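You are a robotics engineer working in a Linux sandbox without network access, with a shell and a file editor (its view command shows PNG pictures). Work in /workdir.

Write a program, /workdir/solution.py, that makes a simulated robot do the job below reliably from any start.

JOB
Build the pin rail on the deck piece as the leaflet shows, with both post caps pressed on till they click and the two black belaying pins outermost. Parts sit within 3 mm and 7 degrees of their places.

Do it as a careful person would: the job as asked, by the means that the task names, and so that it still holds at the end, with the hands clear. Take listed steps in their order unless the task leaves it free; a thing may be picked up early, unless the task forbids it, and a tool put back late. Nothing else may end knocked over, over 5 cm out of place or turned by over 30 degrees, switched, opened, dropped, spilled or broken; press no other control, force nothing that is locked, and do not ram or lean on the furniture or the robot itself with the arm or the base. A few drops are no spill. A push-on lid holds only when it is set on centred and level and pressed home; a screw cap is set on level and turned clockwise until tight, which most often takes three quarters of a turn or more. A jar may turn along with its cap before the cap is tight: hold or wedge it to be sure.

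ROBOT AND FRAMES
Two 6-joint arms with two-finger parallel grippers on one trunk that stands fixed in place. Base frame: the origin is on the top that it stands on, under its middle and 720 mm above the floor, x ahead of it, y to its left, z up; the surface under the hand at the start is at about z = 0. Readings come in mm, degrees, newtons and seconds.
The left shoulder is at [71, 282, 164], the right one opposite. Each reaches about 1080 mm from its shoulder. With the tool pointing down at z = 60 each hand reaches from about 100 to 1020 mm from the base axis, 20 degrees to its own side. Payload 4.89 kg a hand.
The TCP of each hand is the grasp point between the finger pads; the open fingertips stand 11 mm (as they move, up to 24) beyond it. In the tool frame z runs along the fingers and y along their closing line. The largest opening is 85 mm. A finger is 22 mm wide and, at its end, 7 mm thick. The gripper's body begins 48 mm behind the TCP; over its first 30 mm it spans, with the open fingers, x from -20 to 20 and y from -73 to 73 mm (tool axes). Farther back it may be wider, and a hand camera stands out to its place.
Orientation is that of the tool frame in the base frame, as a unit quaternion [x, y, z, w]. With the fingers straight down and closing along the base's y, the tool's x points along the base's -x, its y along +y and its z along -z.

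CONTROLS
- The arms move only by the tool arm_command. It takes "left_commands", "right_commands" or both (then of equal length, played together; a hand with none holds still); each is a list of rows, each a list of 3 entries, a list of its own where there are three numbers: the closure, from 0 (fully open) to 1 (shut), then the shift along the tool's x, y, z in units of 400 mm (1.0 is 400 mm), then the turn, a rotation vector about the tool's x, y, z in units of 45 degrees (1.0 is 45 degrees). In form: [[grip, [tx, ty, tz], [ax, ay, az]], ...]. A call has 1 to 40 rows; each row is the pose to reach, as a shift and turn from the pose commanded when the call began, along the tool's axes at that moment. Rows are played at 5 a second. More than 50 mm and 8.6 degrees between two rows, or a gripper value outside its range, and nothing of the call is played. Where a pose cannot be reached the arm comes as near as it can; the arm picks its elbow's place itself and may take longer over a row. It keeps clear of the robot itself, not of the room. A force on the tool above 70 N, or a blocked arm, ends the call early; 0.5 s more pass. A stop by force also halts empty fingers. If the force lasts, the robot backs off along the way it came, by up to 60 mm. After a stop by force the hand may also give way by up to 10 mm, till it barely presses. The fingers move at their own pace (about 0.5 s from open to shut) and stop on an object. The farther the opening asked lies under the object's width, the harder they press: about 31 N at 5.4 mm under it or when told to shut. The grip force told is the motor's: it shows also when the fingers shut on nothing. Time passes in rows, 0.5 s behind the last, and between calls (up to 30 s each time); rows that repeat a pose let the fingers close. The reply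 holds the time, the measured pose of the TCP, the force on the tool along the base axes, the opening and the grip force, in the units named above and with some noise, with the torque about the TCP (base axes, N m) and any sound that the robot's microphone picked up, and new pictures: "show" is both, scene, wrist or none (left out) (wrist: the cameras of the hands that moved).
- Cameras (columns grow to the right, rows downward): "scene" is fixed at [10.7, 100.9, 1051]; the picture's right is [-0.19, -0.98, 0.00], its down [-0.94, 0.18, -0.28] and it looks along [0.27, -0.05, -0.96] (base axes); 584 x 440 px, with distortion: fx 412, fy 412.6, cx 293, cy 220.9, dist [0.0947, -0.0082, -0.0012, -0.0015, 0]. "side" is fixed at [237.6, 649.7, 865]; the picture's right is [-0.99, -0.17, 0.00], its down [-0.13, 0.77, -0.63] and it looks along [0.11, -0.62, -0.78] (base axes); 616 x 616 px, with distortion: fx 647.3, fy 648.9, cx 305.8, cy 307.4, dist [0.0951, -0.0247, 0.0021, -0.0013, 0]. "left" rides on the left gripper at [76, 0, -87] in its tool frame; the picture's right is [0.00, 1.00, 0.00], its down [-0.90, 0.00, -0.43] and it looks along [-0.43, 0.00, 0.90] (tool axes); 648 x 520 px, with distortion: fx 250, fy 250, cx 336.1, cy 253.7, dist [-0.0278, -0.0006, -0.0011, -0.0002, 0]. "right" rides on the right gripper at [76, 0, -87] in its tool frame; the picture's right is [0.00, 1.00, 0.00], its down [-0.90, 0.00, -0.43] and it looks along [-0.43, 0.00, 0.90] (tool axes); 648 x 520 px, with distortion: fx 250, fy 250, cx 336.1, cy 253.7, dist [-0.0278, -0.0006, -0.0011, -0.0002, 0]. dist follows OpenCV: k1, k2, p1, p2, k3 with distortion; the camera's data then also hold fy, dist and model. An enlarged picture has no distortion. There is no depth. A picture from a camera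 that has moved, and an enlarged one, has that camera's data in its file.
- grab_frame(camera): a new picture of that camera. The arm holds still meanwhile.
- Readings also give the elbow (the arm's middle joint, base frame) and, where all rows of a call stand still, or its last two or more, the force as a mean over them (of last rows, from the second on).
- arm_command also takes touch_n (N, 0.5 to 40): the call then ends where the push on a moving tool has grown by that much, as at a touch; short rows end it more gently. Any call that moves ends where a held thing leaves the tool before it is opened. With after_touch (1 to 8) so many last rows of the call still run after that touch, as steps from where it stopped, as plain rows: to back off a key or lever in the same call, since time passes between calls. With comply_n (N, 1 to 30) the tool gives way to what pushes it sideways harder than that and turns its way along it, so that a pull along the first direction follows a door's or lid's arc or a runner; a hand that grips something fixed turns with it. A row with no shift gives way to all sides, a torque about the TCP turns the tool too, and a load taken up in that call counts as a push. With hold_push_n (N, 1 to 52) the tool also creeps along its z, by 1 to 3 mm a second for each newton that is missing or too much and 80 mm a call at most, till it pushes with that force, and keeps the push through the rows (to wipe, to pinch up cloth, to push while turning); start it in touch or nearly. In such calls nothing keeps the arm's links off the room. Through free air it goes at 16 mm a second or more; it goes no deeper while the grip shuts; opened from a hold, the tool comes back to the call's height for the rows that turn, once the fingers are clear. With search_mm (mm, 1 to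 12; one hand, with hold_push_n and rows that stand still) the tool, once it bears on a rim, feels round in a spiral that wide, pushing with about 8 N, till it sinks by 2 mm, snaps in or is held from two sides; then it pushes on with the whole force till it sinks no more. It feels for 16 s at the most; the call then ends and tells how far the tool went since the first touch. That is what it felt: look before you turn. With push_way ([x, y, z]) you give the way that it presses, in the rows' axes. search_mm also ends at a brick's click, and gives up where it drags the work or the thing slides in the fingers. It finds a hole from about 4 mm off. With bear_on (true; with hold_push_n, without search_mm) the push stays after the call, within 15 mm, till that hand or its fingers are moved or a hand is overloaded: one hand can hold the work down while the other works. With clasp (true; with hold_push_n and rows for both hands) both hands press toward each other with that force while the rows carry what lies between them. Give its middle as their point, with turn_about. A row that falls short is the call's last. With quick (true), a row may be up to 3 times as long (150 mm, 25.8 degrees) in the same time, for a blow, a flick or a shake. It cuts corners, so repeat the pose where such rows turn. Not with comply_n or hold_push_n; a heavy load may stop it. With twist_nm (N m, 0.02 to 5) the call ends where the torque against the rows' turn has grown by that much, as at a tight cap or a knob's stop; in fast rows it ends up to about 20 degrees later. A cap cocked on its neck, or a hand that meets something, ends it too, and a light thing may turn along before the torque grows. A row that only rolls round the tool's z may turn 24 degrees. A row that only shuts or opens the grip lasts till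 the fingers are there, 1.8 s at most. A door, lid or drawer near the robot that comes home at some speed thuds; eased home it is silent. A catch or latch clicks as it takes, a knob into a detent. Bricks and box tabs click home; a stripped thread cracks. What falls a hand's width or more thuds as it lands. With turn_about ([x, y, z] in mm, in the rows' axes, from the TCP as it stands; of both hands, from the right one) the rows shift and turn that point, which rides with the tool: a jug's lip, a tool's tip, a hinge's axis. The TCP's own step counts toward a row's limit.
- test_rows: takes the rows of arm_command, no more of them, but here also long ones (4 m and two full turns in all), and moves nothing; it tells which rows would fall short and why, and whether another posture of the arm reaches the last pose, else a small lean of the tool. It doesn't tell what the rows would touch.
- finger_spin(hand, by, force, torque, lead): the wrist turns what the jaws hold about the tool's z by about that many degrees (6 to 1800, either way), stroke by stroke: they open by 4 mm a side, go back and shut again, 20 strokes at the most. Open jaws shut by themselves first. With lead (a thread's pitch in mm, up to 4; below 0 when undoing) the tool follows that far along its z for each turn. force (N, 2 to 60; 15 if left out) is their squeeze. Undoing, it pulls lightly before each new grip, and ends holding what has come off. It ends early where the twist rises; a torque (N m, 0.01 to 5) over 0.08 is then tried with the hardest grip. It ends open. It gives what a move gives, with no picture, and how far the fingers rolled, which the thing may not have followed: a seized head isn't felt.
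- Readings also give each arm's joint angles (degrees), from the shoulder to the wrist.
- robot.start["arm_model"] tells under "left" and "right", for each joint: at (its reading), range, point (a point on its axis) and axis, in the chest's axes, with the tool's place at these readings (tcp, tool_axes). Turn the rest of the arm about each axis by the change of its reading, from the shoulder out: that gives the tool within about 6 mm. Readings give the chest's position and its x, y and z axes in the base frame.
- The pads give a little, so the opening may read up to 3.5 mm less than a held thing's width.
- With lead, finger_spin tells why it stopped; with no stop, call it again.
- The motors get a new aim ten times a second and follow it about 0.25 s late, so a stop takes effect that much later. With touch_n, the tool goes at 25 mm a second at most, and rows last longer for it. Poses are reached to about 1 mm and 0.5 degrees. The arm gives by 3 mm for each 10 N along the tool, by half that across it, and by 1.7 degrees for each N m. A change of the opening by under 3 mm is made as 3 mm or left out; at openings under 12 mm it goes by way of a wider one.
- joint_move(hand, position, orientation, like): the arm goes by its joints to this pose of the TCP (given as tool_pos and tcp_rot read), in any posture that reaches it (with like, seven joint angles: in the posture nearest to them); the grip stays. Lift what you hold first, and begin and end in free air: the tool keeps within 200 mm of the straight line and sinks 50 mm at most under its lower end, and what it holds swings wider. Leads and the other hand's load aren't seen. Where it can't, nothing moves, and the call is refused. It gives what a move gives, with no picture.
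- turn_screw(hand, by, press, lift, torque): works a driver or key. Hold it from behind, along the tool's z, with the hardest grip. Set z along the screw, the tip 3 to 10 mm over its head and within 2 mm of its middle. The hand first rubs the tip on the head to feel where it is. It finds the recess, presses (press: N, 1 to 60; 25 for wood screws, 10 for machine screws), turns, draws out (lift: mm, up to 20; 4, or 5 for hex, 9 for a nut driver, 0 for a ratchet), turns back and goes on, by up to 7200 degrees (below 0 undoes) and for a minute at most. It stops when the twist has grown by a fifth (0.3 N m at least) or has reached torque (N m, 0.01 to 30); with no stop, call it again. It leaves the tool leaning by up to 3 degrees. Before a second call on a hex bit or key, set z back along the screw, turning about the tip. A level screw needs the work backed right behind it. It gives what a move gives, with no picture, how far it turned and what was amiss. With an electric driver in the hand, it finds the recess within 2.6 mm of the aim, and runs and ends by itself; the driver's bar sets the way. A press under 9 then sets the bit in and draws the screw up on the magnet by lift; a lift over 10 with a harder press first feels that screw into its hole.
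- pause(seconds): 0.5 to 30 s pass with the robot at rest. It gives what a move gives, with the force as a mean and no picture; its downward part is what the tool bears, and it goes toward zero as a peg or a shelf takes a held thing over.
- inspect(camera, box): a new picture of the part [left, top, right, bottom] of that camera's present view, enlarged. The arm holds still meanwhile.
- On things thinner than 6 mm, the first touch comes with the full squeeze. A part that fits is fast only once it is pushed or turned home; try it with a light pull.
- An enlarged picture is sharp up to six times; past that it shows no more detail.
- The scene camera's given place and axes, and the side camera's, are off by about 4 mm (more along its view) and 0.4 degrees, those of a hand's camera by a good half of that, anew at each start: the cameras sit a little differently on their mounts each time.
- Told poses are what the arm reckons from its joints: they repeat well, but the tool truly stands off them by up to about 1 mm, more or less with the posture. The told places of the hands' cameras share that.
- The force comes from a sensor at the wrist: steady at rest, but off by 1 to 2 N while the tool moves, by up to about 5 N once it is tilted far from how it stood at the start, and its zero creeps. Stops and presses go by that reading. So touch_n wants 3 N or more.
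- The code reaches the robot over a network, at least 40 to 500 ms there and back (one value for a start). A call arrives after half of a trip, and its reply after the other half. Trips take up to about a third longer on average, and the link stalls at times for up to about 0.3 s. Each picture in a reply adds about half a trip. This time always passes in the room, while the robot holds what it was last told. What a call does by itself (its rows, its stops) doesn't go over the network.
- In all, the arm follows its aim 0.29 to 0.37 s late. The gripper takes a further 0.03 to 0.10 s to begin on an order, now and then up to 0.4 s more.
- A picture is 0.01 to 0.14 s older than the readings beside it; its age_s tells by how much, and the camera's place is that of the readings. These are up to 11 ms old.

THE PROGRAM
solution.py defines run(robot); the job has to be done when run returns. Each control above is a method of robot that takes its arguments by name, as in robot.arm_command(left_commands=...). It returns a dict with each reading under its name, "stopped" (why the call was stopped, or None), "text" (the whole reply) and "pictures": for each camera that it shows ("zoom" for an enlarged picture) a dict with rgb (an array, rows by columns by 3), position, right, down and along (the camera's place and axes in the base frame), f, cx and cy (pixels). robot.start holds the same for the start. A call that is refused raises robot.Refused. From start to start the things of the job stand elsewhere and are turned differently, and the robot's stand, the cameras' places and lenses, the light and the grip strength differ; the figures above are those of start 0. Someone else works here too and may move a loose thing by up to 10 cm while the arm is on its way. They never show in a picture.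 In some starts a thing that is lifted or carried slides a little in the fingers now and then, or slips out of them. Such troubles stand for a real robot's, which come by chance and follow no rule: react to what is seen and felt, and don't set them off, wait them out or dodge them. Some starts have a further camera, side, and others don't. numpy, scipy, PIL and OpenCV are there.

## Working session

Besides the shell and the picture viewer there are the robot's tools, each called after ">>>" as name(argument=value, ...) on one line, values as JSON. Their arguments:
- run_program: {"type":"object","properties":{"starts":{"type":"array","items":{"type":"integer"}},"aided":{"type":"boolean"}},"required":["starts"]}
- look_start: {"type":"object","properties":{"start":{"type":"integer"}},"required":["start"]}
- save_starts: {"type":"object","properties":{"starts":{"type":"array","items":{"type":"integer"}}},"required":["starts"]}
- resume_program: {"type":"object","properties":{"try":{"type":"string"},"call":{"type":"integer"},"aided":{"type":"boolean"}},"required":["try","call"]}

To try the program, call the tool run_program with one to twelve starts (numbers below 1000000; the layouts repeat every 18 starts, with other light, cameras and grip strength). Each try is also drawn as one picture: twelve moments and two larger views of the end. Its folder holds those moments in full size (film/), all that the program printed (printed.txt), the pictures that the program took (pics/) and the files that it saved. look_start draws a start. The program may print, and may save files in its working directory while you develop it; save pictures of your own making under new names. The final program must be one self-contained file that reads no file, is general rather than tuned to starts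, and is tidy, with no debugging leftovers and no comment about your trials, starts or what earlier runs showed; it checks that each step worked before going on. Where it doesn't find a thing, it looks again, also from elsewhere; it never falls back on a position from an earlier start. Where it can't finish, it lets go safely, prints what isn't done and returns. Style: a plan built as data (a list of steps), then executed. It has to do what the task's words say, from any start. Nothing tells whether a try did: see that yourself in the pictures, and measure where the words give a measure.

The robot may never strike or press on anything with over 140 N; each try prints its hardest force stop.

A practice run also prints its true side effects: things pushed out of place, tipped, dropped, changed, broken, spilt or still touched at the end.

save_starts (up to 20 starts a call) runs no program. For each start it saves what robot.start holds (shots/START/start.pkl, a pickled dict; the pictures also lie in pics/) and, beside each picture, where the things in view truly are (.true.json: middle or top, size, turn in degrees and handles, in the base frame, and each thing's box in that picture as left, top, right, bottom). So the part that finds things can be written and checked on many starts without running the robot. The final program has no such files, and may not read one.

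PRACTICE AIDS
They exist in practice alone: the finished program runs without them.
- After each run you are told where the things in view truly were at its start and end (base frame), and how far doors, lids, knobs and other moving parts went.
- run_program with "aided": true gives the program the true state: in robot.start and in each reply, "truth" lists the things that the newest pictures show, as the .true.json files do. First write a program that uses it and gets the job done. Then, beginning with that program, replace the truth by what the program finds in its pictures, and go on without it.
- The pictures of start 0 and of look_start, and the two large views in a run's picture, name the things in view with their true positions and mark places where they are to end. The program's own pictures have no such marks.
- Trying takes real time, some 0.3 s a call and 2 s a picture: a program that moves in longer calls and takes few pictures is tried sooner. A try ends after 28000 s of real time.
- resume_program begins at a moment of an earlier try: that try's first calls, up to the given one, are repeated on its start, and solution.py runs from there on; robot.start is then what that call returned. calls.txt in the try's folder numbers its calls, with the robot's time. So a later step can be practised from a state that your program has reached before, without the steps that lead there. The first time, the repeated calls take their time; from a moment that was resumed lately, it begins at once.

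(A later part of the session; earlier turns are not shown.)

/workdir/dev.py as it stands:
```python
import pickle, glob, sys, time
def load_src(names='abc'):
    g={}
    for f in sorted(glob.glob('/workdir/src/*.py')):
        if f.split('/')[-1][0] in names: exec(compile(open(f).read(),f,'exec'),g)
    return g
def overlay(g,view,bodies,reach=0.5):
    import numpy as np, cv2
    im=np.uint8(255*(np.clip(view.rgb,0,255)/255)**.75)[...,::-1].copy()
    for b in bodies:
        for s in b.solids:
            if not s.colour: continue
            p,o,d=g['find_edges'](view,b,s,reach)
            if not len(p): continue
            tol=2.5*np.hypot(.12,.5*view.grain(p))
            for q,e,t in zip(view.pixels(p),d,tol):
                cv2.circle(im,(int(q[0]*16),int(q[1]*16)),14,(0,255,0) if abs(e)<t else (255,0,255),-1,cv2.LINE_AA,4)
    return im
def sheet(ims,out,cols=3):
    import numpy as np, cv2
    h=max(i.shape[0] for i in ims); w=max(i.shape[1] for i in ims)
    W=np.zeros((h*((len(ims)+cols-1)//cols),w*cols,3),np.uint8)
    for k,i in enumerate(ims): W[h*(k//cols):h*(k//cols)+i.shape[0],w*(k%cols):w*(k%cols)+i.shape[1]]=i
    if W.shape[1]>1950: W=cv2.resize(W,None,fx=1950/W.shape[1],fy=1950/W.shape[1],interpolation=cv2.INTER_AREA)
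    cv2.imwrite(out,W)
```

```bash
cd /workdir && cat src/d_arm.py
```

```text
# ---------------------------------------------------------------- the arms

LEVELS = (160, 220, 285, 110, 70)


class Trouble(Exception):
    """A move or a check did not go as planned."""


class NoWay(Trouble):
    """A move can't be made from here; nothing has gone wrong yet."""


def stride(start, goal):
    """The length of a move, with a turn counted as the shift that takes as long."""
    return max(np.divide(apart(start, goal), (1, 0.15)))


def line(start, goal, pace=40.0):
    """The poses of the rows that lead straight to a goal, at most pace mm apart."""
    count = int(stride(start, goal) / pace) + 1
    return [between(start, goal, (k + 1) / count) for k in range(count)]


def lean_of(pose):
    return angle(pose[:3, 2], -UP)


def lean_cost(lean):
    return lean / 15 + (lean / 45) ** 2


def hand_fits(pose, gap, margin, things):
    plates, rest = (Body([solid], pose) for solid in gripper(gap))
    return not any(body.meets(thing, margin + more)
                   for body, more in ((plates, 0), (rest, 1.5)) for thing in things)


class Linkage:
    """Where an arm's links are for a pose of its tool."""

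    def __init__(self, start, name, pose):
        model = start["arm_model"][name]
        chest = shift(*start["chest position"])
        chest[:3, :3] = np.transpose(start["chest axes"])
        self.pivots = carry(chest, model["point"])
        self.axes = unit(np.array(model["axis"])) @ chest[:3, :3].T
        self.limits = 0.98 * np.transpose(model["range"])
        self.first_joints, self.first_pose = np.array(model["at"]), pose

    def forward(self, joints):
        """The tool's pose, and a point and the axis of each joint."""
        pose, pivots, axes = np.eye(4), [], []
        for pivot, axis, change in zip(self.pivots, self.axes, joints - self.first_joints):
            pivots.append(carry(pose, pivot))
            axes.append(pose[:3, :3] @ axis)
            pose = pose @ shift(*pivot) @ turn(*axis * change) @ shift(*-pivot)
        return pose @ self.first_pose, np.array(pivots), np.array(axes)

    def solve(self, pose):
        """The joint angles that reach a pose with the elbow up, or None."""
        joints = self.first_joints.copy()
        for _ in range(30):
            tool, pivots, axes = self.forward(joints)
            error = np.r_[(pose[:3, 3] - tool[:3, 3]) / 8, turn_of(pose @ inv(tool))]
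            if norm(error) < 0.01:
                joints[6] = (joints[6] + 180) % 360 - 180
                inside = (joints >= self.limits[0]) & (joints <= self.limits[1])
                return joints if inside.all() and joints[3] > 20 and 25 < joints[5] < 155 else None
            rates = np.hstack([np.radians(np.cross(axes, tool[:3, 3] - pivots)) / 8, axes])
            step = rates @ np.linalg.solve(rates.T @ rates + 1e-3 * np.eye(6), error)
            joints += step * min(1, 25 / abs(step[:6]).max())
        return None

    def bones(self, joints):
        """The corners of the line along the links, from the foot to the flange."""
        tool, pivots, axes = self.forward(joints)
        across = unit(pivots[1] - pivots[0])
        elbow = pivots[3] + across * dot(pivots[1] - pivots[3], across)
        wrist = pivots[6] + axes[6] * dot(pivots[5] - pivots[6], axes[6])
        return np.array([pivots[0] * (1, 1, 0), *pivots[:2], elbow, *pivots[3:6], wrist,
                         carry(tool, (0, 0, -190))])

    def balls(self, joints):
        """The middles of balls that cover the links, eight to each bone."""
        bones = self.bones(joints)
        return np.concatenate(np.linspace(bones[:-1], bones[1:], 8, axis=1))

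    def bodies(self, joints, pose, gap):
        """The links and the hand as things that are in the way."""
        bones = self.bones(joints)
        ball = np.vstack([circle(40, z, 6) for z in (-40, 40)] + [circle(58, 0, 6)])
        links = Solid([swept(ball, pair) for pair in zip(bones, bones[1:])], None, 500)
        return [Body([links]), Body(gripper(gap), pose)]

    def fits(self, pose, gap, margin, things):
        """Whether the hand and the links keep clear of things, and of the arm's own foot."""
        joints = self.solve(pose) if hand_fits(pose, gap, margin, things) else None
        if joints is None:
            return False
        balls = self.balls(joints)
        return (Body(gripper(gap), pose).clears(balls[:16], LINK_RADIUS)
                and all(thing.clears(balls[8:], LINK_RADIUS + 6) for thing in things))

    def sweep(self, start, goal, pace):
        """The poses of the rows that turn the joints evenly from one pose to another, if any."""
        ends = self.solve(start), self.solve(goal)
        if ends[0] is None or ends[1] is None:
            return []
        poses = [self.forward(joints)[0] for joints in np.linspace(*ends, 9)]
        count = int(8 * max(map(stride, poses, poses[1:])) / pace) + 2
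        return [self.forward(joints)[0] for joints in np.linspace(*ends, count)]

    def strain(self, pose):
        """How awkward a pose is: leant, turned, too near or far, or on the other arm's side."""
        foot = self.pivots[0, :2]
        return (lean_cost(lean_of(pose)) + angle(pose[:3, 1], DOWN[:3, 1]) / 120
                + abs(norm(pose[:2, 3] - foot) - 520) / 300 + max(0, 150 - pose[0, 3]) / 25
                + max(0, -np.sign(foot[1]) * pose[1, 3] - 60) / 100)


class Passage:
    """The free ways among things for a hand with a gap, and with a load at a pose in it."""

    def __init__(self, linkage, things, gap, load=None):
        self.linkage, self.things, self.gap, self.load = linkage, things, gap, load
        self.corners = np.vstack([Body(gripper(0)).corners] + ([load.extent] if load else []))
        self.levels, self.pace = (sorted(LEVELS), 20) if load else (LEVELS, 40)

    def allows(self, poses, margin):
        for pose in poses:
            if not self.linkage.fits(pose, self.gap, margin, self.things):
                return False
            if self.load:
                load = self.load.at(pose @ self.load.pose)
                balls = self.linkage.balls(self.linkage.solve(pose))
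                if (not load.clears(balls, LINK_RADIUS)
                        or any(load.meets(thing, margin) for thing in self.things)):
                    return False
        return True

    def climbs(self, pose):
        """The ways up to each level: straight, or first back along the tool or off the trunk."""
        bends = [pose @ shift(z=-back) for back in (0, 40, 80)] + [shift(x=60) @ pose]
        for level in self.levels:
            for bend in bends:
                top = raised(bend, max(0, level - carry(bend, self.corners)[:, 2].min()))
                poses = line(pose, bend, 0.75 * self.pace) + line(bend, top, 0.75 * self.pace)
                if self.allows([each for each in poses if stride(pose, each) > 5], -1):
                    yield poses
                    break

    def routes(self, start, goal):
        """The ways that go up, across and down; a load goes as low as it can, and slowly."""
        ups, downs = list(self.climbs(start)), list(self.climbs(goal))
        pairs = [(ups[min(k, len(ups) - 1)], downs[min(k, len(downs) - 1)])
                 for k in range(max(len(ups), len(downs))) if ups and downs]
        x, y = (start + goal)[:2, 3] / 2
        detours = [[], [shift(x, y, 320) @ DOWN], [shift(380, y / 2, 360) @ DOWN]]
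        for margin, detour, (up, down) in product((10, 3), detours, pairs):
            stops = [up[-1], *detour, down[-1]]
            legs = [self.linkage.sweep(*ends, self.pace) for ends in zip(stops, stops[1:])]
            if all(legs) and self.allows(sum(legs, [])[1:-1], margin):
                yield up + sum(legs, []) + down[::-1]


class Arm:
    """An arm with its hand and its camera, and what it holds."""

    def __init__(self, robot, name):
        self.robot, self.name = robot, name
        self.read(robot.start)
        self.linkage = Linkage(robot.start, name, self.pose)
        self.aim, self.opening, self.trail = self.pose, OPEN, [self.pose]
        self.load = self.hold = None
        self.clicks = 0
        self.frame = robot.start["pictures"][name]
        self.camera = inv(self.pose) @ camera_pose(self.frame)
        self.mount, self.tan = np.eye(4), None

    def call(self, control, **arguments):
        try:
            return control(**arguments)
        except self.robot.Refused as refusal:
            raise Trouble(f"the robot refused: {refusal}") from refusal

    def read(self, reply):
        self.pose = shift(*reply[f"{self.name}_tool_pos"])
        self.pose[:3, :3] = Rotation.from_quat(reply[f"{self.name}_tcp_rot"]).as_matrix()
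        self.gap = reply[f"{self.name}_finger_gap"]
        self.joints = np.array(reply[f"{self.name}_joint angles"])

    def bodies(self):
        return self.linkage.bodies(self.joints, self.pose, max(round(self.gap) - 2, 0))

    def rows(self, poses):
        """The command for poses; its turns run on past a half turn."""
        rows, turned = [], np.zeros(3)
        for step in (inv(self.aim) @ pose for pose in poses):
            ways = turn_of(step) - np.outer((0, 360), unit(turn_of(step)))
            turned = ways[norm(ways - turned, axis=1).argmin()]
            rows.append([1 - self.opening / OPEN, (step[:3, 3] / 400).tolist(),
                         (turned / 45).tolist()])
        return {f"{self.name}_commands": rows}

    # Finding ways

    def can_follow(self, poses):
        """Whether the robot says that it can take the tool through poses."""
        some = poses[::-(len(poses) // 30 + 1)][::-1]
        return "fall short" not in self.call(self.robot.test_rows, **self.rows(some))["text"]

    def reaches(self, *poses):
        """Whether the robot says that it can come down on these poses in turn."""
        start, goal = (raised(pose, max(0, 220 - pose[2, 3])) for pose in (self.pose, poses[0]))
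        way = self.linkage.sweep(start, goal, 150)
        return bool(way) and self.can_follow(way + list(poses))

    def passage(self, things):
        if self.load:
            return Passage(self.linkage, things, round(self.gap), self.load.at(self.hold))
        return Passage(self.linkage, things, self.opening)

    def routes(self, goal, things):
        """Ways to a goal; the last of them first lead back the way that the hand has come."""
        passage = self.passage(things)
        yield from islice(passage.routes(self.aim, goal), 8)
        back = line(self.aim, self.trail[-1], passage.pace) + self.trail[::-1]
        if passage.allows(back, -1):
            yield from (back + route for route in islice(passage.routes(back[-1], goal), 8))

    # Moving

    def reckon_aim(self, poses, touched):
        """Works out the pose that the robot now aims at, since the next rows count from it."""
        aims = poses[-1:]
        if touched:
            aims = [aim for ends in zip([self.aim] + poses, poses) for aim in line(*ends, 0.5)]
        aim = min(aims, key=lambda aim: norm((aim - self.pose)[:3, 3]))
        self.aim = between(aim, self.pose, 0.4 if max(apart(aim, self.pose)) < 1.5 else 1)

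    def play(self, poses, **options):
        """Moves through poses and tells if it touched; without options it has to arrive."""
        length = 40 if options else 26
        for first in range(0, len(poses), length):
            piece = poses[first:first + length]
            reply = self.call(self.robot.arm_command, **self.rows(piece), **options)
            touched = bool(options and reply["stopped"])
            self.read(reply)
            self.reckon_aim(piece, touched)
            self.clicks += "snap" in str(reply.get("heard"))
            if self.load:
                self.load.pose = self.pose @ self.hold
                if self.gap < 2.5 or "left the" in (reply["stopped"] or ""):
                    raise Trouble(f"the {self.load.kind.name} slipped out of the fingers")
            if touched:
                return True
            if not options and (reply["stopped"] or apart(self.pose, piece[-1])[0] > 25):
                raise Trouble(f"the {self.name} arm did not arrive ({reply['stopped']})")
        return False

    def move(self, goal, pace=40.0, **options):
        return self.play(line(self.aim, goal, pace) + [goal], **options)

    def go(self, goal, things):
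        """Moves to a goal by a way that is free of things and of the robot itself."""
        route = next(filter(self.can_follow, self.routes(goal, things)), None)
        if route is None:
            raise NoWay(f"the {self.name} hand finds no free way")
        self.play(route + [goal])
        self.trail = route

    def settle(self, goal, points):
        """Moves until points that ride with the hand are within 0.4 mm of their goals."""
        points = carry(inv(self.pose), points)
        for _ in range(3):
            self.play(line(self.aim, raised(goal, 3), 10) + [goal] * 2)
            if abs(carry(self.pose, points) - carry(goal, points))[:, :2].max() < 0.4:
                return

    def grip(self, opening):
        self.opening = opening
        self.play([self.aim] * 3)

    def picture(self, points):
        """An enlarged picture that takes in these points."""
        seen = carry(inv(self.pose @ self.camera @ self.mount), points)
        rays = np.clip(seen / np.maximum(seen[:, 2:], 1), (-2, -2, 1), (2, 2, 1))
        pixels = cv2.projectPoints(rays, np.zeros(3), np.zeros(3), lens_matrix(self.frame),
                                   np.asarray(self.frame.get("dist", np.zeros(5)), float))[0][:, 0]
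        size = np.array(self.frame["rgb"].shape[1::-1])
        low, high = np.clip([pixels.min(0), pixels.max(0)], 0, size)
        half = size * np.clip(((high - low) / size).max(), 1 / 6, 0.9) / 2
        middle = np.clip((low + high) / 2, half, size - half)
        window = np.r_[middle - half, middle + half].astype(int).tolist()
        picture = self.call(self.robot.inspect, camera=self.name, box=window)["pictures"]["zoom"]
        self.pose = camera_pose(picture) @ inv(self.camera)
        return picture
```

```bash
cd /workdir && cat src/*.py | cmp - solution.py && echo clean; cat src/e_bench.py | head -290
```

```text
clean
# ---------------------------------------------------------------- the bench

CLEAR_HEIGHT = 370
# First looks at the bench: where the hands go before each, and the cameras that are tried.
OUTLOOKS = [({}, ("scene", "side")),
            ({"right": shift(440, -310, CLEAR_HEIGHT) @ DOWN,
              "left": shift(440, 420, CLEAR_HEIGHT) @ DOWN}, ("scene", "side")),
            *(({"right": shift(x, y, CLEAR_HEIGHT) @ turn(y=-18) @ DOWN}, ("right", "scene"))
              for x, y in ((330, 0), (380, 60), (280, -60)))]
# Ways to look at a spot: the tilt of the sight, its angle to the tool, and its least length.
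SIGHTS = ((16, 8, 260), (32, 8, 260), (55, 8, 320), (55, 28, 320))
# Rounds of looks for missing parts, as spots from the board's middle.
SEARCH = 2 * [[(-10, -140), (-10, 140)]] + [[(60, 400), (-170, 170), (-170, -170), (60, -400)]]


def cheapest_first(options):
    return [option[1:] for option in sorted(options, key=lambda option: option[0])]


def middle_of(points):
    return (points.min(0) + points.max(0)) / 2


class Bench:
    """What is known of the things on the bench, and how the hands get about among them."""

    def __init__(self, robot):
        self.robot = robot
        self.arms = [Arm(robot, "right"), Arm(robot, "left")]
        self.board, self.deck, self.leaflet = Body(BOARD), Body(DECK), Body(LEAFLET)
        self.fixtures = [self.board, self.deck, self.leaflet, Body(TRUNK)]
        self.kit, self.room, self.parts, self.hints, self.looks = [], [], [], [], []
        self.waiting = {}

    # Getting about

    def obstacles(self, arm, part=None, as_they_stand=False):
        """All that an arm must keep clear of; plans count on the other arm waiting aside."""
        things = self.room + self.fixtures + self.parts
        for other in self.arms:
            if other is not arm:
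                things += other.bodies() if as_they_stand or other.load else self.waiting[other]
        return [thing for thing in things if thing is not part]

    def waiting_place(self, arm):
        x = min(self.leaflet.pose[0, 3] - 20, 540)
        return shift(x, 470 if arm.name == "left" else -325, CLEAR_HEIGHT) @ DOWN

    def park(self, arm):
        if apart(arm.pose, self.waiting_place(arm))[0] > 15:
            arm.go(self.waiting_place(arm), self.obstacles(arm, arm.load, as_they_stand=True))

    def take_turn(self, arm):
        """One arm moves at a time, while the other waits aside or holds its load still."""
        for other in self.arms:
            if other is not arm and not other.load:
                self.park(other)
        return arm

    def travel(self, arm, goal, opening):
        self.arm = self.take_turn(arm)
        arm.opening = opening
        arm.go(goal, self.obstacles(arm, arm.load, as_they_stand=True))

    def effort(self, arm, pose):
        return arm.linkage.strain(pose) + 0.6 * (arm is not self.arm)

    # Looking

    def limbs(self):
        return [body for arm in self.arms for body in arm.bodies()]

    def look(self, arm, points):
        picture = arm.picture(points)
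        view = View(picture, arm.mount, arm.tan, self.fixtures + self.parts + self.limbs())
        self.looks.append((middle_of(points), view.eye))
        return view

    def staleness(self, spot, eye):
        """How much a sight is like earlier ones of the same spot, above all the last."""
        eyes = [other for seen, other in self.looks[::-1] if norm(seen - spot) < 60]
        return sum((1.5 if age else 8) * max(0, 1 - angle(other - spot, eye - spot) / 50)
                   for age, other in enumerate(eyes))

    def vantages(self, points, arms, part):
        """Arms and their poses for a fresh view of points, or of a part there, the best first."""
        spot = middle_of(points)
        radius = norm(points - spot, axis=1).max()
        rings = spot + np.vstack([circle(8, 5, 8), circle(25, 5, 8)])
        probes = part.points[::25] if part else rings
        blockers = self.fixtures + [other for other in self.parts if other is not part]
        blockers += [body for arm in self.arms if arm.load for body in arm.bodies()]
        options = []
        for (tilt, gaze, length), bearing in product(SIGHTS, range(0, 360, 30)):
            sight = carry(turn(z=bearing) @ turn(y=-tilt), -UP)
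            eye = spot - max(length, 1.9 * radius) * sight
            hidden = np.any([blocker.hides(eye, probes) for blocker in blockers], 0)
            cost = 8 * hidden.mean() + self.staleness(spot, eye)
            for arm, yaw in product(arms, range(0, 360, 45)):
                pose = turn(z=yaw) @ DOWN
                pose = swing(carry(pose @ turn(y=-gaze), UP), sight) @ pose
                pose = shift(*eye - carry(pose, arm.camera[:3, 3])) @ pose
                options.append((cost + self.effort(arm, pose), arm, pose, eye))
        things = {arm: self.obstacles(arm) for arm in arms}
        for arm, pose, eye in cheapest_first(options):
            if arm.linkage.fits(pose, OPEN, 12, things[arm]):
                balls, ray = arm.linkage.balls(arm.linkage.solve(pose)), np.linspace(eye, spot, 12)
                if norm(balls[:, None] - ray, axis=2).min() > LINK_RADIUS + 15:
                    yield arm, pose

    def face(self, points, arms, part=None):
        """Takes one of these arms to where its camera sees points, and returns it."""
        for arm, pose in islice(self.vantages(points, arms, part), 30):
            if self.take_turn(arm).reaches(pose):
                with suppress(NoWay):
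                    self.travel(arm, pose, OPEN)
                    return arm
        raise NoWay("no hand can look there")

    def view_of(self, points, part=None):
        free = [arm for arm in self.arms if not arm.load]
        return self.look(self.face(points, free, part), points)

    # Finding the fixtures

    def fixtures_show(self, camera):
        """Tells if a camera shows the board, the deck and the leaflet, and places them roughly."""
        picture = self.arm.call(self.robot.grab_frame, camera=camera)["pictures"][camera]
        view, both = View(picture, blockers=self.limbs()), [self.board, self.deck]
        rough, results = find_board(view), []
        for yaw in (0, 180):
            self.board.pose = rough @ turn(z=yaw)
            self.deck.pose = self.board.pose @ DECK_ON_BOARD
            view.read_tan(self.deck)
            free = dict.fromkeys(both, Freedom(rough, 10, 10, 0.1, 0.1, 0.1, 3))
            sureness = fit([(view, body) for body in both], free, (15, 10, 5, 2))
            results.append((sureness, self.board.pose))
        sureness, self.board.pose = max(results, key=lambda result: result[0])
        self.deck.pose = self.board.pose @ DECK_ON_BOARD
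        contrast, self.leaflet.pose = find_leaflet(view, self.board)
        return sureness > 0.65 and contrast > 0.07

    def find_fixtures(self):
        for moves, cameras in OUTLOOKS:
            for arm in self.arms:
                if arm.name in moves:
                    arm.move(raised(arm.pose, CLEAR_HEIGHT - arm.pose[2, 3]))
                    arm.move(moves[arm.name])
            if any(self.fixtures_show(camera) for camera in cameras
                   if camera in self.robot.start["pictures"]):
                return
        raise Trouble("the board and the leaflet are not to be seen")

    def calibrate(self, arm):
        """Finds the deck, and from it and the open fingers how a camera sits on its hand."""
        for _ in range(4):
            points = carry(self.deck.pose, box((-70, 70), (-145, 145), (0,)))
            self.face(points, [arm])
            arm.grip(OPEN)
            far = self.look(arm, swept(points, square(20, 0)))
            near = self.look(arm, carry(arm.pose, box((-18, 18), (-52, 52), (-24, 18))))
            near.tan, near.blockers = far.read_tan(self.deck), []
            fingers = Body(pads(arm.gap), arm.pose)
            together = [self.board, self.deck, self.leaflet]
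            free = dict.fromkeys(together, Freedom(self.deck.pose, 15, 15, 0.01, 0.001, 0.001, 2))
            fit([(far, self.deck)], free, (25, 15, 8, 4))
            free.update(dict.fromkeys((far, near), Freedom(near.pose, 3, 3, 3, 0.25, 0.25, 0.25)))
            if fit([(far, self.deck), (near, fingers)], free, (6,) + WIDE) > 0.75:
                arm.mount, arm.tan = inv(arm.pose @ arm.camera) @ near.pose, far.tan
                self.looks.clear()
                return
        raise Trouble(f"the {arm.name} camera does not make out the deck and its own fingers")

    def begin(self, kit):
        """Finds the fixtures and the parts of a kit; the walls lie beyond where the arms start."""
        reach = np.vstack([arm.linkage.balls(arm.joints) for arm in self.arms])
        self.find_fixtures()
        self.kit = kit
        self.room = room(max(self.leaflet.extent[:, 0].max(), reach[:, 0].max() + 75),
                         min(RIGHT_WALL, reach[:, 1].min() - LINK_RADIUS - 10))
        for arm in self.arms:
            place = self.waiting_place(arm)
            self.waiting[arm] = arm.linkage.bodies(arm.linkage.solve(place), place, OPEN)
        for arm in self.arms:
            self.calibrate(arm)
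        self.survey()

    # Finding the parts

    def holders(self, kind):
        return [holder.at(self.board.pose @ holder.pose) for holder in kind.holders]

    def is_astray(self, part):
        return all(apart(part.pose, holder.pose)[0] > 5 for holder in self.holders(part.kind))

    def missing(self):
        """The kinds of which fewer parts are known than the kit has."""
        kinds = {kind.name: kind for kind in self.kit}.values()
        return [kind for kind in kinds if sum(part.kind is kind for part in self.parts)
                < sum(each is kind for each in self.kit)]

    def rest(self, part):
        """Corrects a small error in a loose part's height, so that it lies on what is under it."""
        lifts = np.arange(-4, 6, 0.25)
        supports = [self.room[0], self.board, self.deck]
        free = [not any(part.at(raised(part.pose, lift)).meets(support, 0) for support in supports)
                for lift in lifts]
        if free[-1] and not free[0]:
            part.pose = raised(part.pose, lifts[free.index(True)])

    def add(self, part, views):
        """Takes note of a part unless it is one that is known already, and tells if it did."""
        if not part or any(norm(part.centre - other.centre) < 8 for other in self.parts):
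            return False
        self.rest(part)
        self.parts.append(part)
        for view in views:
            view.blockers.append(part)
        return True

    def forget(self, part):
        """Marks a part as one that has to be found again."""
        self.parts.remove(part)
        self.hints.append((part.kind, np.minimum(part.centre, (np.inf, np.inf, 30))))

    def check_holders(self, views):
        for view, kind in product(views, self.missing()):
            for holder in self.holders(kind):
                part = Body(kind.solids, holder.pose, kind)
                freedom = Freedom(part.pose, 1.5, 1.5, 0.3, 0.5, 0.5, 0.5)
                if filled([view], part) > 0.5 and match([view], part, freedom, FINE) > 0.7:
                    self.add(part, views)

    def examine(self, kind, spot):
        """Looks at a spot from two sides; returns the part of this kind that is there, or None."""
        points = spot + circle(1.15 * Body(kind.solids).radius + 45, 0)
        with suppress(NoWay):
            first = self.view_of(points)
            if any(blobs(first, kind, spot[2])):
                return locate([first, self.view_of(points)], kind, spot)
        return None

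    def leads(self, views, kind):
        """Patches that may be a part of this kind, on the bench or high up on another part."""
        for view in views:
            low = [blob for blob in blobs(view, kind, 20)
                   if blob.spot[0] > 0 and abs(blob.spot[1]) < 560]
            high = [blob for blob in blobs(view, kind, 120)
                    if not all(part.clears(blob.spot[None], 12) for part in self.parts)]
            yield from (blob for blob in low + high if blob.likeness > -0.5)

    def search(self, spots):
        """Looks round these spots, and more closely at all that may be a missing part."""
        views = []
        for spot in spots:
            with suppress(NoWay):
                views.append(self.view_of(spot + circle(200, 0)))
        self.check_holders(views)
        for kind in self.missing():
            misses = []
            while any(each is kind for each in self.missing()) and len(misses) < 3:
                fresh = [blob for blob in self.leads(views, kind)
                         if all(norm(blob.spot - miss) > 30 for miss in misses)]
                if not fresh:
                    break
                spot = max(fresh, key=lambda blob: blob.likeness).spot
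                if not self.add(self.examine(kind, spot), views):
                    misses.append(spot)

    def survey(self):
        """Looks for the missing parts: where they were last seen, then in ever wider rounds."""
        rounds = [[spot] for _, spot in self.hints]
        rounds += [[self.board.pose[:3, 3] + (x, y, 0) for x, y in spots] for spots in SEARCH]
        self.hints.clear()
        for spots in rounds:
            if self.missing():
                self.search(spots)
```

```bash
cd /workdir && cat ex7h.py; echo ------; cat ex8.py; echo ------; cat offl.py; echo -----; ls runs | tail -30; sed -n 305,325p runs/030_start200/calls.txt | cut -c1-260
```

```text
def run(robot):
    np.set_printoptions(precision=1,suppress=True,linewidth=200)
    arm=Arm.__new__(Arm); arm.robot,arm.name=robot,'right'; arm.read(robot.start); arm.aim=arm.pose; arm.opening=0; arm.load=None; arm.clicks=0
    P0=arm.pose.copy(); last={}
    def state():
        T=sorted((t for t in robot.grab_frame(camera='right')['truth'] if 'centre' in t and t['centre'][2]>100 and 'leaflet' not in t['name'] and 'cap' not in t['name']),key=lambda t:(t['name']!='pin rail',t['centre'][1]))
        kick=0
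        for t in T[1:]:
            k=round((t['centre'][1]+120)/28)
            if k<4: kick=max(kick,abs(last.get(k,t['yaw'])-t['yaw'])); last[k]=t['yaw']
        return ' '.join(f"{t['centre'][0]:.0f},{t['centre'][2]:.0f}y{t['yaw']:.0f}t{t['tilt']}" for t in T),kick
------
    state(); rng=np.random.default_rng(SEED); J=circle(.5,0,4)
    class End(Exception): pass
    def chk(tag):
        s,k=state()
        if k>1: print(n,tag,(arm.pose-P0)[:3,3],s,k)
        if k>6:
            robot.pause(seconds=2); state(); robot.pause(seconds=1)
            if state()[1]>3: raise End
    try:
      for n in range(30):
        x,y=(0,0) if n<2 else rng.normal((-.3,0),.6)
        goal=shift(x,y,-35)@P0; arm.play(line(arm.aim,raised(goal,38),10)+[raised(goal,35)]*2)
        poses=[shift(*J[k%4]*(z>1.5)+(0,0,z))@goal for k,z in enumerate(np.arange(35,-9,-1.2))]
        t=arm.play(poses[:25],touch_n=4); chk('descent')
        if not t:
            arm.play(poses[25:],touch_n=4); chk('touch')
            g=arm.pose; arm.play([raised(g,3),g,g]); chk('settle')
            arm.grip(18); chk('release'); arm.grip(0); chk('regrip')
        arm.move(raised(goal,35),4); chk('out')
    except End: print('rattle',n,x,y)
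------
"""offline access to the views that a dev run logged"""
import pickle, json, glob, numpy as np, cv2
from dev import *
def load_views(g,run,tags=None,calls=None):
    tans={}
    S=pickle.load(open(f'{run}/samples.pkl','rb')); R=pickle.load(open(f'{run}/replies.pkl','rb'))
    K={k.name:k for k in (g['POST'],g['RAIL'],g['CAP'],g['WOODEN_PIN'],g['BLACK_PIN'])}
    files=sorted(glob.glob(f'{run}/pics/*_zoom.png'),key=lambda f:int(f.split('/')[-1].split('_')[0]))
    files=dict(zip([n for n,r in enumerate(R) if n and isinstance(r,dict) and 'zoom' in (r.get('pictures') or {})],files))
    for n,tag,pose,pal,bodies,hand,state in S:
        if tags and tag!='caldeck' and not any(tag.startswith(t) for t in tags): continue
        if calls and tag!='caldeck' and n not in calls: continue
        pic=dict(R[n]['pictures']['zoom']); pic['rgb']=cv2.imread(files[n])[...,::-1]
        fx=[g['Body'](s,p) for s,p in zip((g['BOARD'],g['DECK'],g['LEAFLET'],g['TRUNK']),state[0])]
        parts=[g['Body'](K[k].solids,p,K[k]) for k,p in state[1]]
        v=g['View'](pic,tan=None,blockers=fx+parts+[g['Body'](g['gripper'](max(round(hand[1])-2,0)),hand[0])])
        v.pose=pose; v.n=n; v.tag=tag; v.hand=hand; v.fx=fx; v.parts=parts
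        v.tan=pal if isinstance(pal,np.ndarray) else tans.get(tuple(pal[0]))
        if tag=='caldeck' and v.tan is None: tans[tuple(pal[0])]=v.read_tan(fx[1])
        if tags and not any(tag.startswith(t) for t in tags): continue
        v.truth=R[n].get('truth') or []
        v.bodies=[]
        for k,p in bodies:
            if k in K:
                b=g['Body'](K[k].solids,p,K[k])
                near=[q for q in parts if q.kind is b.kind and np.linalg.norm(q.centre-b.centre)<12]
                if near: b=near[0]; b.prior=b.pose; b.pose=p
                v.bodies.append(b)
        yield v
-----
026_start57
026_start61
026_start64
026_start65
026_start66
026_start67
026_start68
026_start69
026_start70
026_start71
027_start65
028_start65
029_start65
030_start200
030_start201
030_start202
030_start203
030_start204
030_start205
030_start206
030_start207
030_start208
030_start209
030_start210
031_start200
032_start200
033_start200
034_start200
035_start200
036_start200
305 485.8 s arm_command
306 485.9 s test_rows
307 486.4 s test_rows
308 492.4 s arm_command
309 493.4 s arm_command
310 493.5 s inspect
311 494.2 s test_rows
312 495.8 s arm_command
313 502.9 s arm_command
314 503.0 s inspect
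315 504.6 s arm_command
316 506.0 s arm_command
317 506.0 s inspect
318 507.6 s arm_command
319 507.7 s inspect
320 509.4 s arm_command
321 511.4 s arm_command
322 511.6 s inspect
323 512.0 s test_rows
324 512.2 s test_rows
325 513.0 s test_rows
```

```bash
cd /workdir && cat src/*.py | cmp - solution.py && echo clean; ls runs/030_start200; ls runs/030_start200/pics | tail -60 | head -30; cat src/c_vision.py | head -260
```

```text
clean
calls.txt
film
film.png
pics
printed.txt
solution.py
760_zoom.json
760_zoom.png
765_zoom.json
765_zoom.png
770_zoom.json
770_zoom.png
775_zoom.json
775_zoom.png
783_zoom.json
783_zoom.png
791_zoom.json
791_zoom.png
795_zoom.json
795_zoom.png
799_zoom.json
799_zoom.png
822_zoom.json
822_zoom.png
838_zoom.json
838_zoom.png
842_zoom.json
842_zoom.png
848_zoom.json
848_zoom.png
870_zoom.json
870_zoom.png
886_zoom.json
886_zoom.png
890_zoom.json
890_zoom.png
# ---------------------------------------------------------------- seeing

# A colour is a test on log(red / green), log(green / blue) and brightness beside the deck's.
COLOURS = {
    "blue": lambda u, v, light: u + 0.5 * v < -0.07,
    "grey": lambda u, v, light: (abs(u) < 0.08) & (abs(v - 0.04) < 0.08) & (light > 0.3),
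    "tan": lambda u, v, light: (u > 0.07) & (u < 0.33) & (v > 0.2) & (v < 0.48) & (light > 0.35),
    "red": lambda u, v, light: (u > 0.45) & (u > 2.1 * v),
    "brown": lambda u, v, light: (u > 0.27) & (u > np.minimum(v + 0.03, 0.6 * v + 0.15))
                                 & (u < 2.5 * v),
    "brass": lambda u, v, light: v > np.clip(1.6 * u + 0.28, 0.25, np.maximum(0.62, 1.4 * u)),
    "yellow": lambda u, v, light: (v > np.clip(1.5 * u + 0.14, 0.44, 0.7)) & (v < 1) & (u > 0.03)
                                  & (u < 0.5),
    "black": lambda u, v, light: (light < 0.5) & (u > -0.1) & (u < 0.36)
                                 & (v < 0.5 * u + np.where(light < 0.2, 0.12, 0.015)),
    "finger": lambda u, v, light: (light < 0.7) & (abs(u - 0.06) < 0.14) & (v < 0.2),
}
LOOKALIKE = {"red": "brown", "brown": "red", "brass": "yellow", "yellow": "brass"}
DECK_HUE = np.array([0.2, 0.31])
CELL = 4
FINE = (1.5, 1, 0.5, 0.5)
WIDE = (4, 3) + FINE
EDGE_BIAS = 0.25
FOUND = 0.55
SURE = 0.8

Blob = namedtuple("Blob", "likeness spot heading")
Find = namedtuple("Find", "merit sureness pose freedom")


class Freedom:
    """How far things that move as one may be off: shifts and turns in the axes of a frame."""

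    def __init__(self, frame, *spread):
        self.frame, self.spread = frame, np.array(spread, float)


def hues(rgb):
    logs = np.log(rgb + 4.0)
    return logs[..., :2] - logs[..., 1:]


def camera_pose(picture):
    pose = shift(*picture["position"])
    axes = np.transpose([picture[key] for key in ("right", "down", "along")])
    pose[:3, :3] = Rotation.from_matrix(axes).as_matrix()
    return pose


def lens_matrix(picture):
    return np.array([[picture["f"], 0, picture["cx"] - 0.5],
                     [0, picture.get("fy", picture["f"]), picture["cy"] - 0.5], [0, 0, 1]])


class View:
    """A picture without distortion, its camera, and the bodies that may block its sight."""

    def __init__(self, picture, mount=np.eye(4), tan=None, blockers=()):
        self.tan, self.blockers = tan, list(blockers)
        self.pose = camera_pose(picture) @ mount
        self.lens = lens_matrix(picture)
        rgb = np.float32(picture["rgb"])
        if picture.get("dist") is not None:
            rgb = cv2.undistort(rgb, self.lens, np.asarray(picture["dist"], float))
        self.rgb = cv2.GaussianBlur(rgb, (0, 0), 0.8)
        self.size = np.array(rgb.shape[1::-1])
        self.masks = {}

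    @property
    def eye(self):
        return self.pose[:3, 3]

    def pixels(self, points):
        seen = (points - self.eye) @ self.pose[:3, :3] @ self.lens.T
        return seen[..., :2] / np.maximum(seen[..., 2:], 1.0)

    def grain(self, points):
        """The width of a pixel at each point."""
        return np.maximum((points - self.eye) @ self.pose[:3, 2], 1.0) / self.lens[0, 0]

    def sample(self, image, points):
        pixels = np.float32(self.pixels(points))
        return cv2.remap(image, pixels, None, cv2.INTER_LINEAR, borderMode=cv2.BORDER_REPLICATE)

    def shows(self, points, *bodies):
        """Which points lie in the picture with nothing but the given bodies before them."""
        pixels = self.pixels(points)
        shown = ((pixels > 4) & (pixels < self.size - 5)).all(1)
        rays = unit(points - self.eye)
        for blocker in self.blockers:
            misses = norm(np.cross(rays, blocker.centre - self.eye), axis=1)
            near = shown & (misses < blocker.radius)
            if blocker not in bodies and near.any():
                shown[near] = ~blocker.hides(self.eye, points[near])
        return shown

    def read_tan(self, deck):
        """Takes this camera's brightness and colour cast from the deck."""
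        points = carry(deck.pose, box(range(-24, 25, 4), range(-80, 81, 10), (0,)))
        points = points[self.shows(points)] if self.shows(points).any() else points
        self.tan, self.masks = np.median(self.sample(self.rgb, points[None])[0], 0) + 1e-3, {}
        return self.tan

    def mask(self, colour):
        if colour not in self.masks:
            u, v = (hues(self.rgb) - hues(self.tan) + DECK_HUE).transpose(2, 0, 1)
            self.masks[colour] = np.float32(COLOURS[colour](u, v, self.rgb[..., 1] / self.tan[1]))
        return self.masks[colour]

    def cells(self, point, normal):
        """Where the middles of the coarse picture's cells meet a plane."""
        columns, rows = (np.arange(count) * CELL + (CELL - 1) / 2 for count in self.size // CELL)
        pixels = np.insert(np.stack(np.meshgrid(columns, rows), -1), 2, 1, -1)
        rays = pixels @ inv(self.lens).T @ self.pose[:3, :3].T
        depths = dot(point - self.eye, normal) / np.maximum(rays @ normal, 1e-3)
        return self.eye + rays * depths[..., None]

    def silhouette(self, solid, pose):
        canvas = np.zeros(self.size[::-1] // CELL, np.uint8)
        corners = carry(pose, solid.corners)
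        if ((corners - self.eye) @ self.pose[:3, 2]).min() > 1:
            pixels = np.int32(np.clip((self.pixels(corners) + 0.5) / CELL - 0.5, -3e3, 3e3) * 16)
            for piece in np.split(pixels, solid.splits):
                cv2.fillConvexPoly(canvas, cv2.convexHull(piece), 1, cv2.LINE_8, 4)
        return canvas > 0

    def evidence(self, body, normal):
        """A coarse picture: 1 where it has a body's colour, -1 where not, 0 where it can't tell."""
        colour, cells = body.solids[0].colour, self.cells(body.centre, normal)
        whole = self.mask(colour)[:cells.shape[0] * CELL, :cells.shape[1] * CELL]
        votes = 2 * cv2.resize(whole, cells.shape[1::-1], interpolation=cv2.INTER_AREA) - 1
        coloured = [other for other in self.blockers if other.solids[0].colour]
        for other in coloured:
            for solid in other.solids:
                if other is not body and solid.colour in (colour, LOOKALIKE.get(colour, colour)):
                    taken = cv2.dilate(np.uint8(self.silhouette(solid, other.pose)), None)
                    votes[(taken > 0) & (votes > 0)] = 0
        for chosen, bodies in ((votes > 0, coloured), (votes < 0, [body])):
            votes[chosen] *= self.shows(cells[chosen], *bodies)
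        return votes


def find_edges(view, body, solid, reach):
    """Outline points of a solid, the way out at each, and how far out the picture has its edge.

    The distance is NaN where the picture shows no edge within reach.
    """
    points, out, rim = solid.outline(carry(inv(body.pose), view.eye))
    points, out = carry(body.pose, points), out @ body.pose[:3, :3].T
    keep = view.shows(points + 0.5 * out, body) & ~(rim & (reach > max(FINE)))
    others = [other for other in body.solids if other is not solid]
    if others and keep.any():
        keep[keep] = ~Body(others, body.pose).hides(view.eye, (points + 0.3 * out)[keep])
    points, out, rim = points[keep], out[keep], rim[keep]
    if len(points) == 0:
        return points, out, np.zeros(0)
    grain = view.grain(points)
    count = int(np.clip(reach / np.median(grain), 3, 30)) + 3
    ticks = np.arange(-count, count + 1)
    pitch = np.maximum(grain, reach / 30)
    across = points[:, None] + (pitch[:, None] * ticks)[..., None] * out[:, None]
    rgb = view.sample(view.rgb, across)
    member = view.sample(view.mask(solid.colour), across)
    slope = norm(np.gradient(rgb, axis=1), axis=2)
    strength = slope / (rgb.mean(2) + 25)
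    before, after = np.roll(slope, 1, 1), np.roll(slope, -1, 1)
    inside = (np.roll(member, 2, 1) + np.roll(member, 3, 1)) / 2
    outside = (np.roll(member, -2, 1) + np.roll(member, -3, 1)) / 2 * ~rim[:, None]
    merit = (np.minimum(strength, 0.12) * (0.15 + inside) * (1.3 - outside)
             * np.exp(-(ticks / count) ** 2) * (abs(ticks) <= count - 3)
             * ((slope >= before) & (slope > after) & (strength > 0.04)))
    best = np.arange(len(points)), merit.argmax(1)
    peak = (after - before)[best] / (2 * (2 * slope - before - after)[best] + 1e-9)
    return points, out, np.where(merit[best] > 0, (ticks[best[1]] + peak) * pitch, np.nan)


def levers(frame, points, out):
    """How far each point moves along its direction for a step in a frame."""
    moments = np.radians(np.cross(points - frame[:3, 3], out))
    return np.hstack([out @ frame[:3, :3], moments @ frame[:3, :3]])


def fit(sights, free, reaches=WIDE):
    """Moves bodies and cameras until the outlines lie on the edges in the pictures.

    Sights are (view, body) pairs; free gives the freedom of each body or view that may move.
    In each sight the body may also look a little thicker or thinner than it is.
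    Returns the share of the visible outline that then lies on an edge.
    """
    starts = {thing: thing.pose for thing in free}
    slots = {freedom: len(sights) + 6 * k + np.arange(6)
             for k, freedom in enumerate(dict.fromkeys(free.values()))}
    spreads = np.concatenate([[EDGE_BIAS] * len(sights)] + [freedom.spread for freedom in slots])
    state = np.zeros(len(spreads))
    for reach in reaches:
        rows, gaps, grains = [], [], []
        for k, (view, body) in enumerate(sights):
            for solid in (solid for solid in body.solids if solid.colour):
                points, out, gap = find_edges(view, body, solid, reach)
                row = np.zeros((len(points), len(state)))
                row[:, k] = 1
                for thing, sign in ((body, 1), (view, -1)):
                    if thing in free:
                        row[:, slots[free[thing]]] = sign * levers(free[thing].frame, points, out)
                rows.append(row)
                gaps.append(gap)
                grains.append(view.grain(points))
        rows, gaps = np.vstack(rows), np.concatenate(gaps)
        noise = np.hypot(0.12, 0.5 * np.concatenate(grains))
        found, gaps = np.isfinite(gaps), np.nan_to_num(gaps)
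        step = np.zeros(len(state))
        for slack in (1, 0.5, 0.25, 0.1, 0.1):
            misses = (gaps - rows @ step) / np.maximum(noise, slack * reach)
            weighted = rows.T * found / (1 + misses ** 2) / (2 * noise) ** 2
            step = np.linalg.solve(weighted @ rows + np.diag(spreads ** -2),
                                   weighted @ gaps - state / spreads ** 2)
        state[len(sights):] += step[len(sights):]
        for thing, start in starts.items():
            thing.pose = nudged(start, free[thing].frame, state[slots[free[thing]]])
    return (found & (abs(gaps - rows @ step) < 2.5 * noise)).sum() / max(len(gaps), 15)


def filled(views, body):
    """The share of what should be seen of a body that has its colour."""
    solid = body.solids[0]
    points = carry(body.pose, solid.points * (0.7, 0.7, 1))
    samples = np.concatenate([view.sample(view.mask(solid.colour), points[None])[0]
                              [view.shows(points, body)] for view in views])
    return samples.sum() / max(len(samples), 15)


def match(views, body, freedom, reaches=WIDE):
    """Fits a body to the pictures and tells how well they bear it out, from 0 to 1."""
    poses = [view.pose for view in views]
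    play = dict.fromkeys(views[1:], Freedom(shift(*body.centre), 0.3, 0.3, 0.3, 0.1, 0.1, 0.1))
    share = fit([(view, body) for view in views], {body: freedom, **play}, reaches)
    share *= min(1, filled(views, body) / 0.5)
    for view, pose in zip(views, poses):
        view.pose = pose
    return share


class Search:
    """A search for a body in pictures, from guesses that may be far off."""

    def __init__(self, views, body, is_possible=lambda body: True):
        self.views, self.body, self.is_possible = views, body, is_possible
        self.best = Find(0, 0, body.pose, None)
        self.evidence = {view: view.evidence(body, view.pose[:3, 2]) for view in views}

    def overlap(self, pose):
        """How well the body's silhouettes at a pose cover its colour."""
        return sum(votes[view.silhouette(self.body.solids[0], pose)].sum()
                   for view, votes in self.evidence.items())

    def improve(self, pose, freedom):
        """A pose nearby at which the silhouettes cover the colour better."""
        def loss(step):
            moved = nudged(pose, freedom.frame, step * freedom.spread)
            return 0.001 * step @ step - self.overlap(moved) / area
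```

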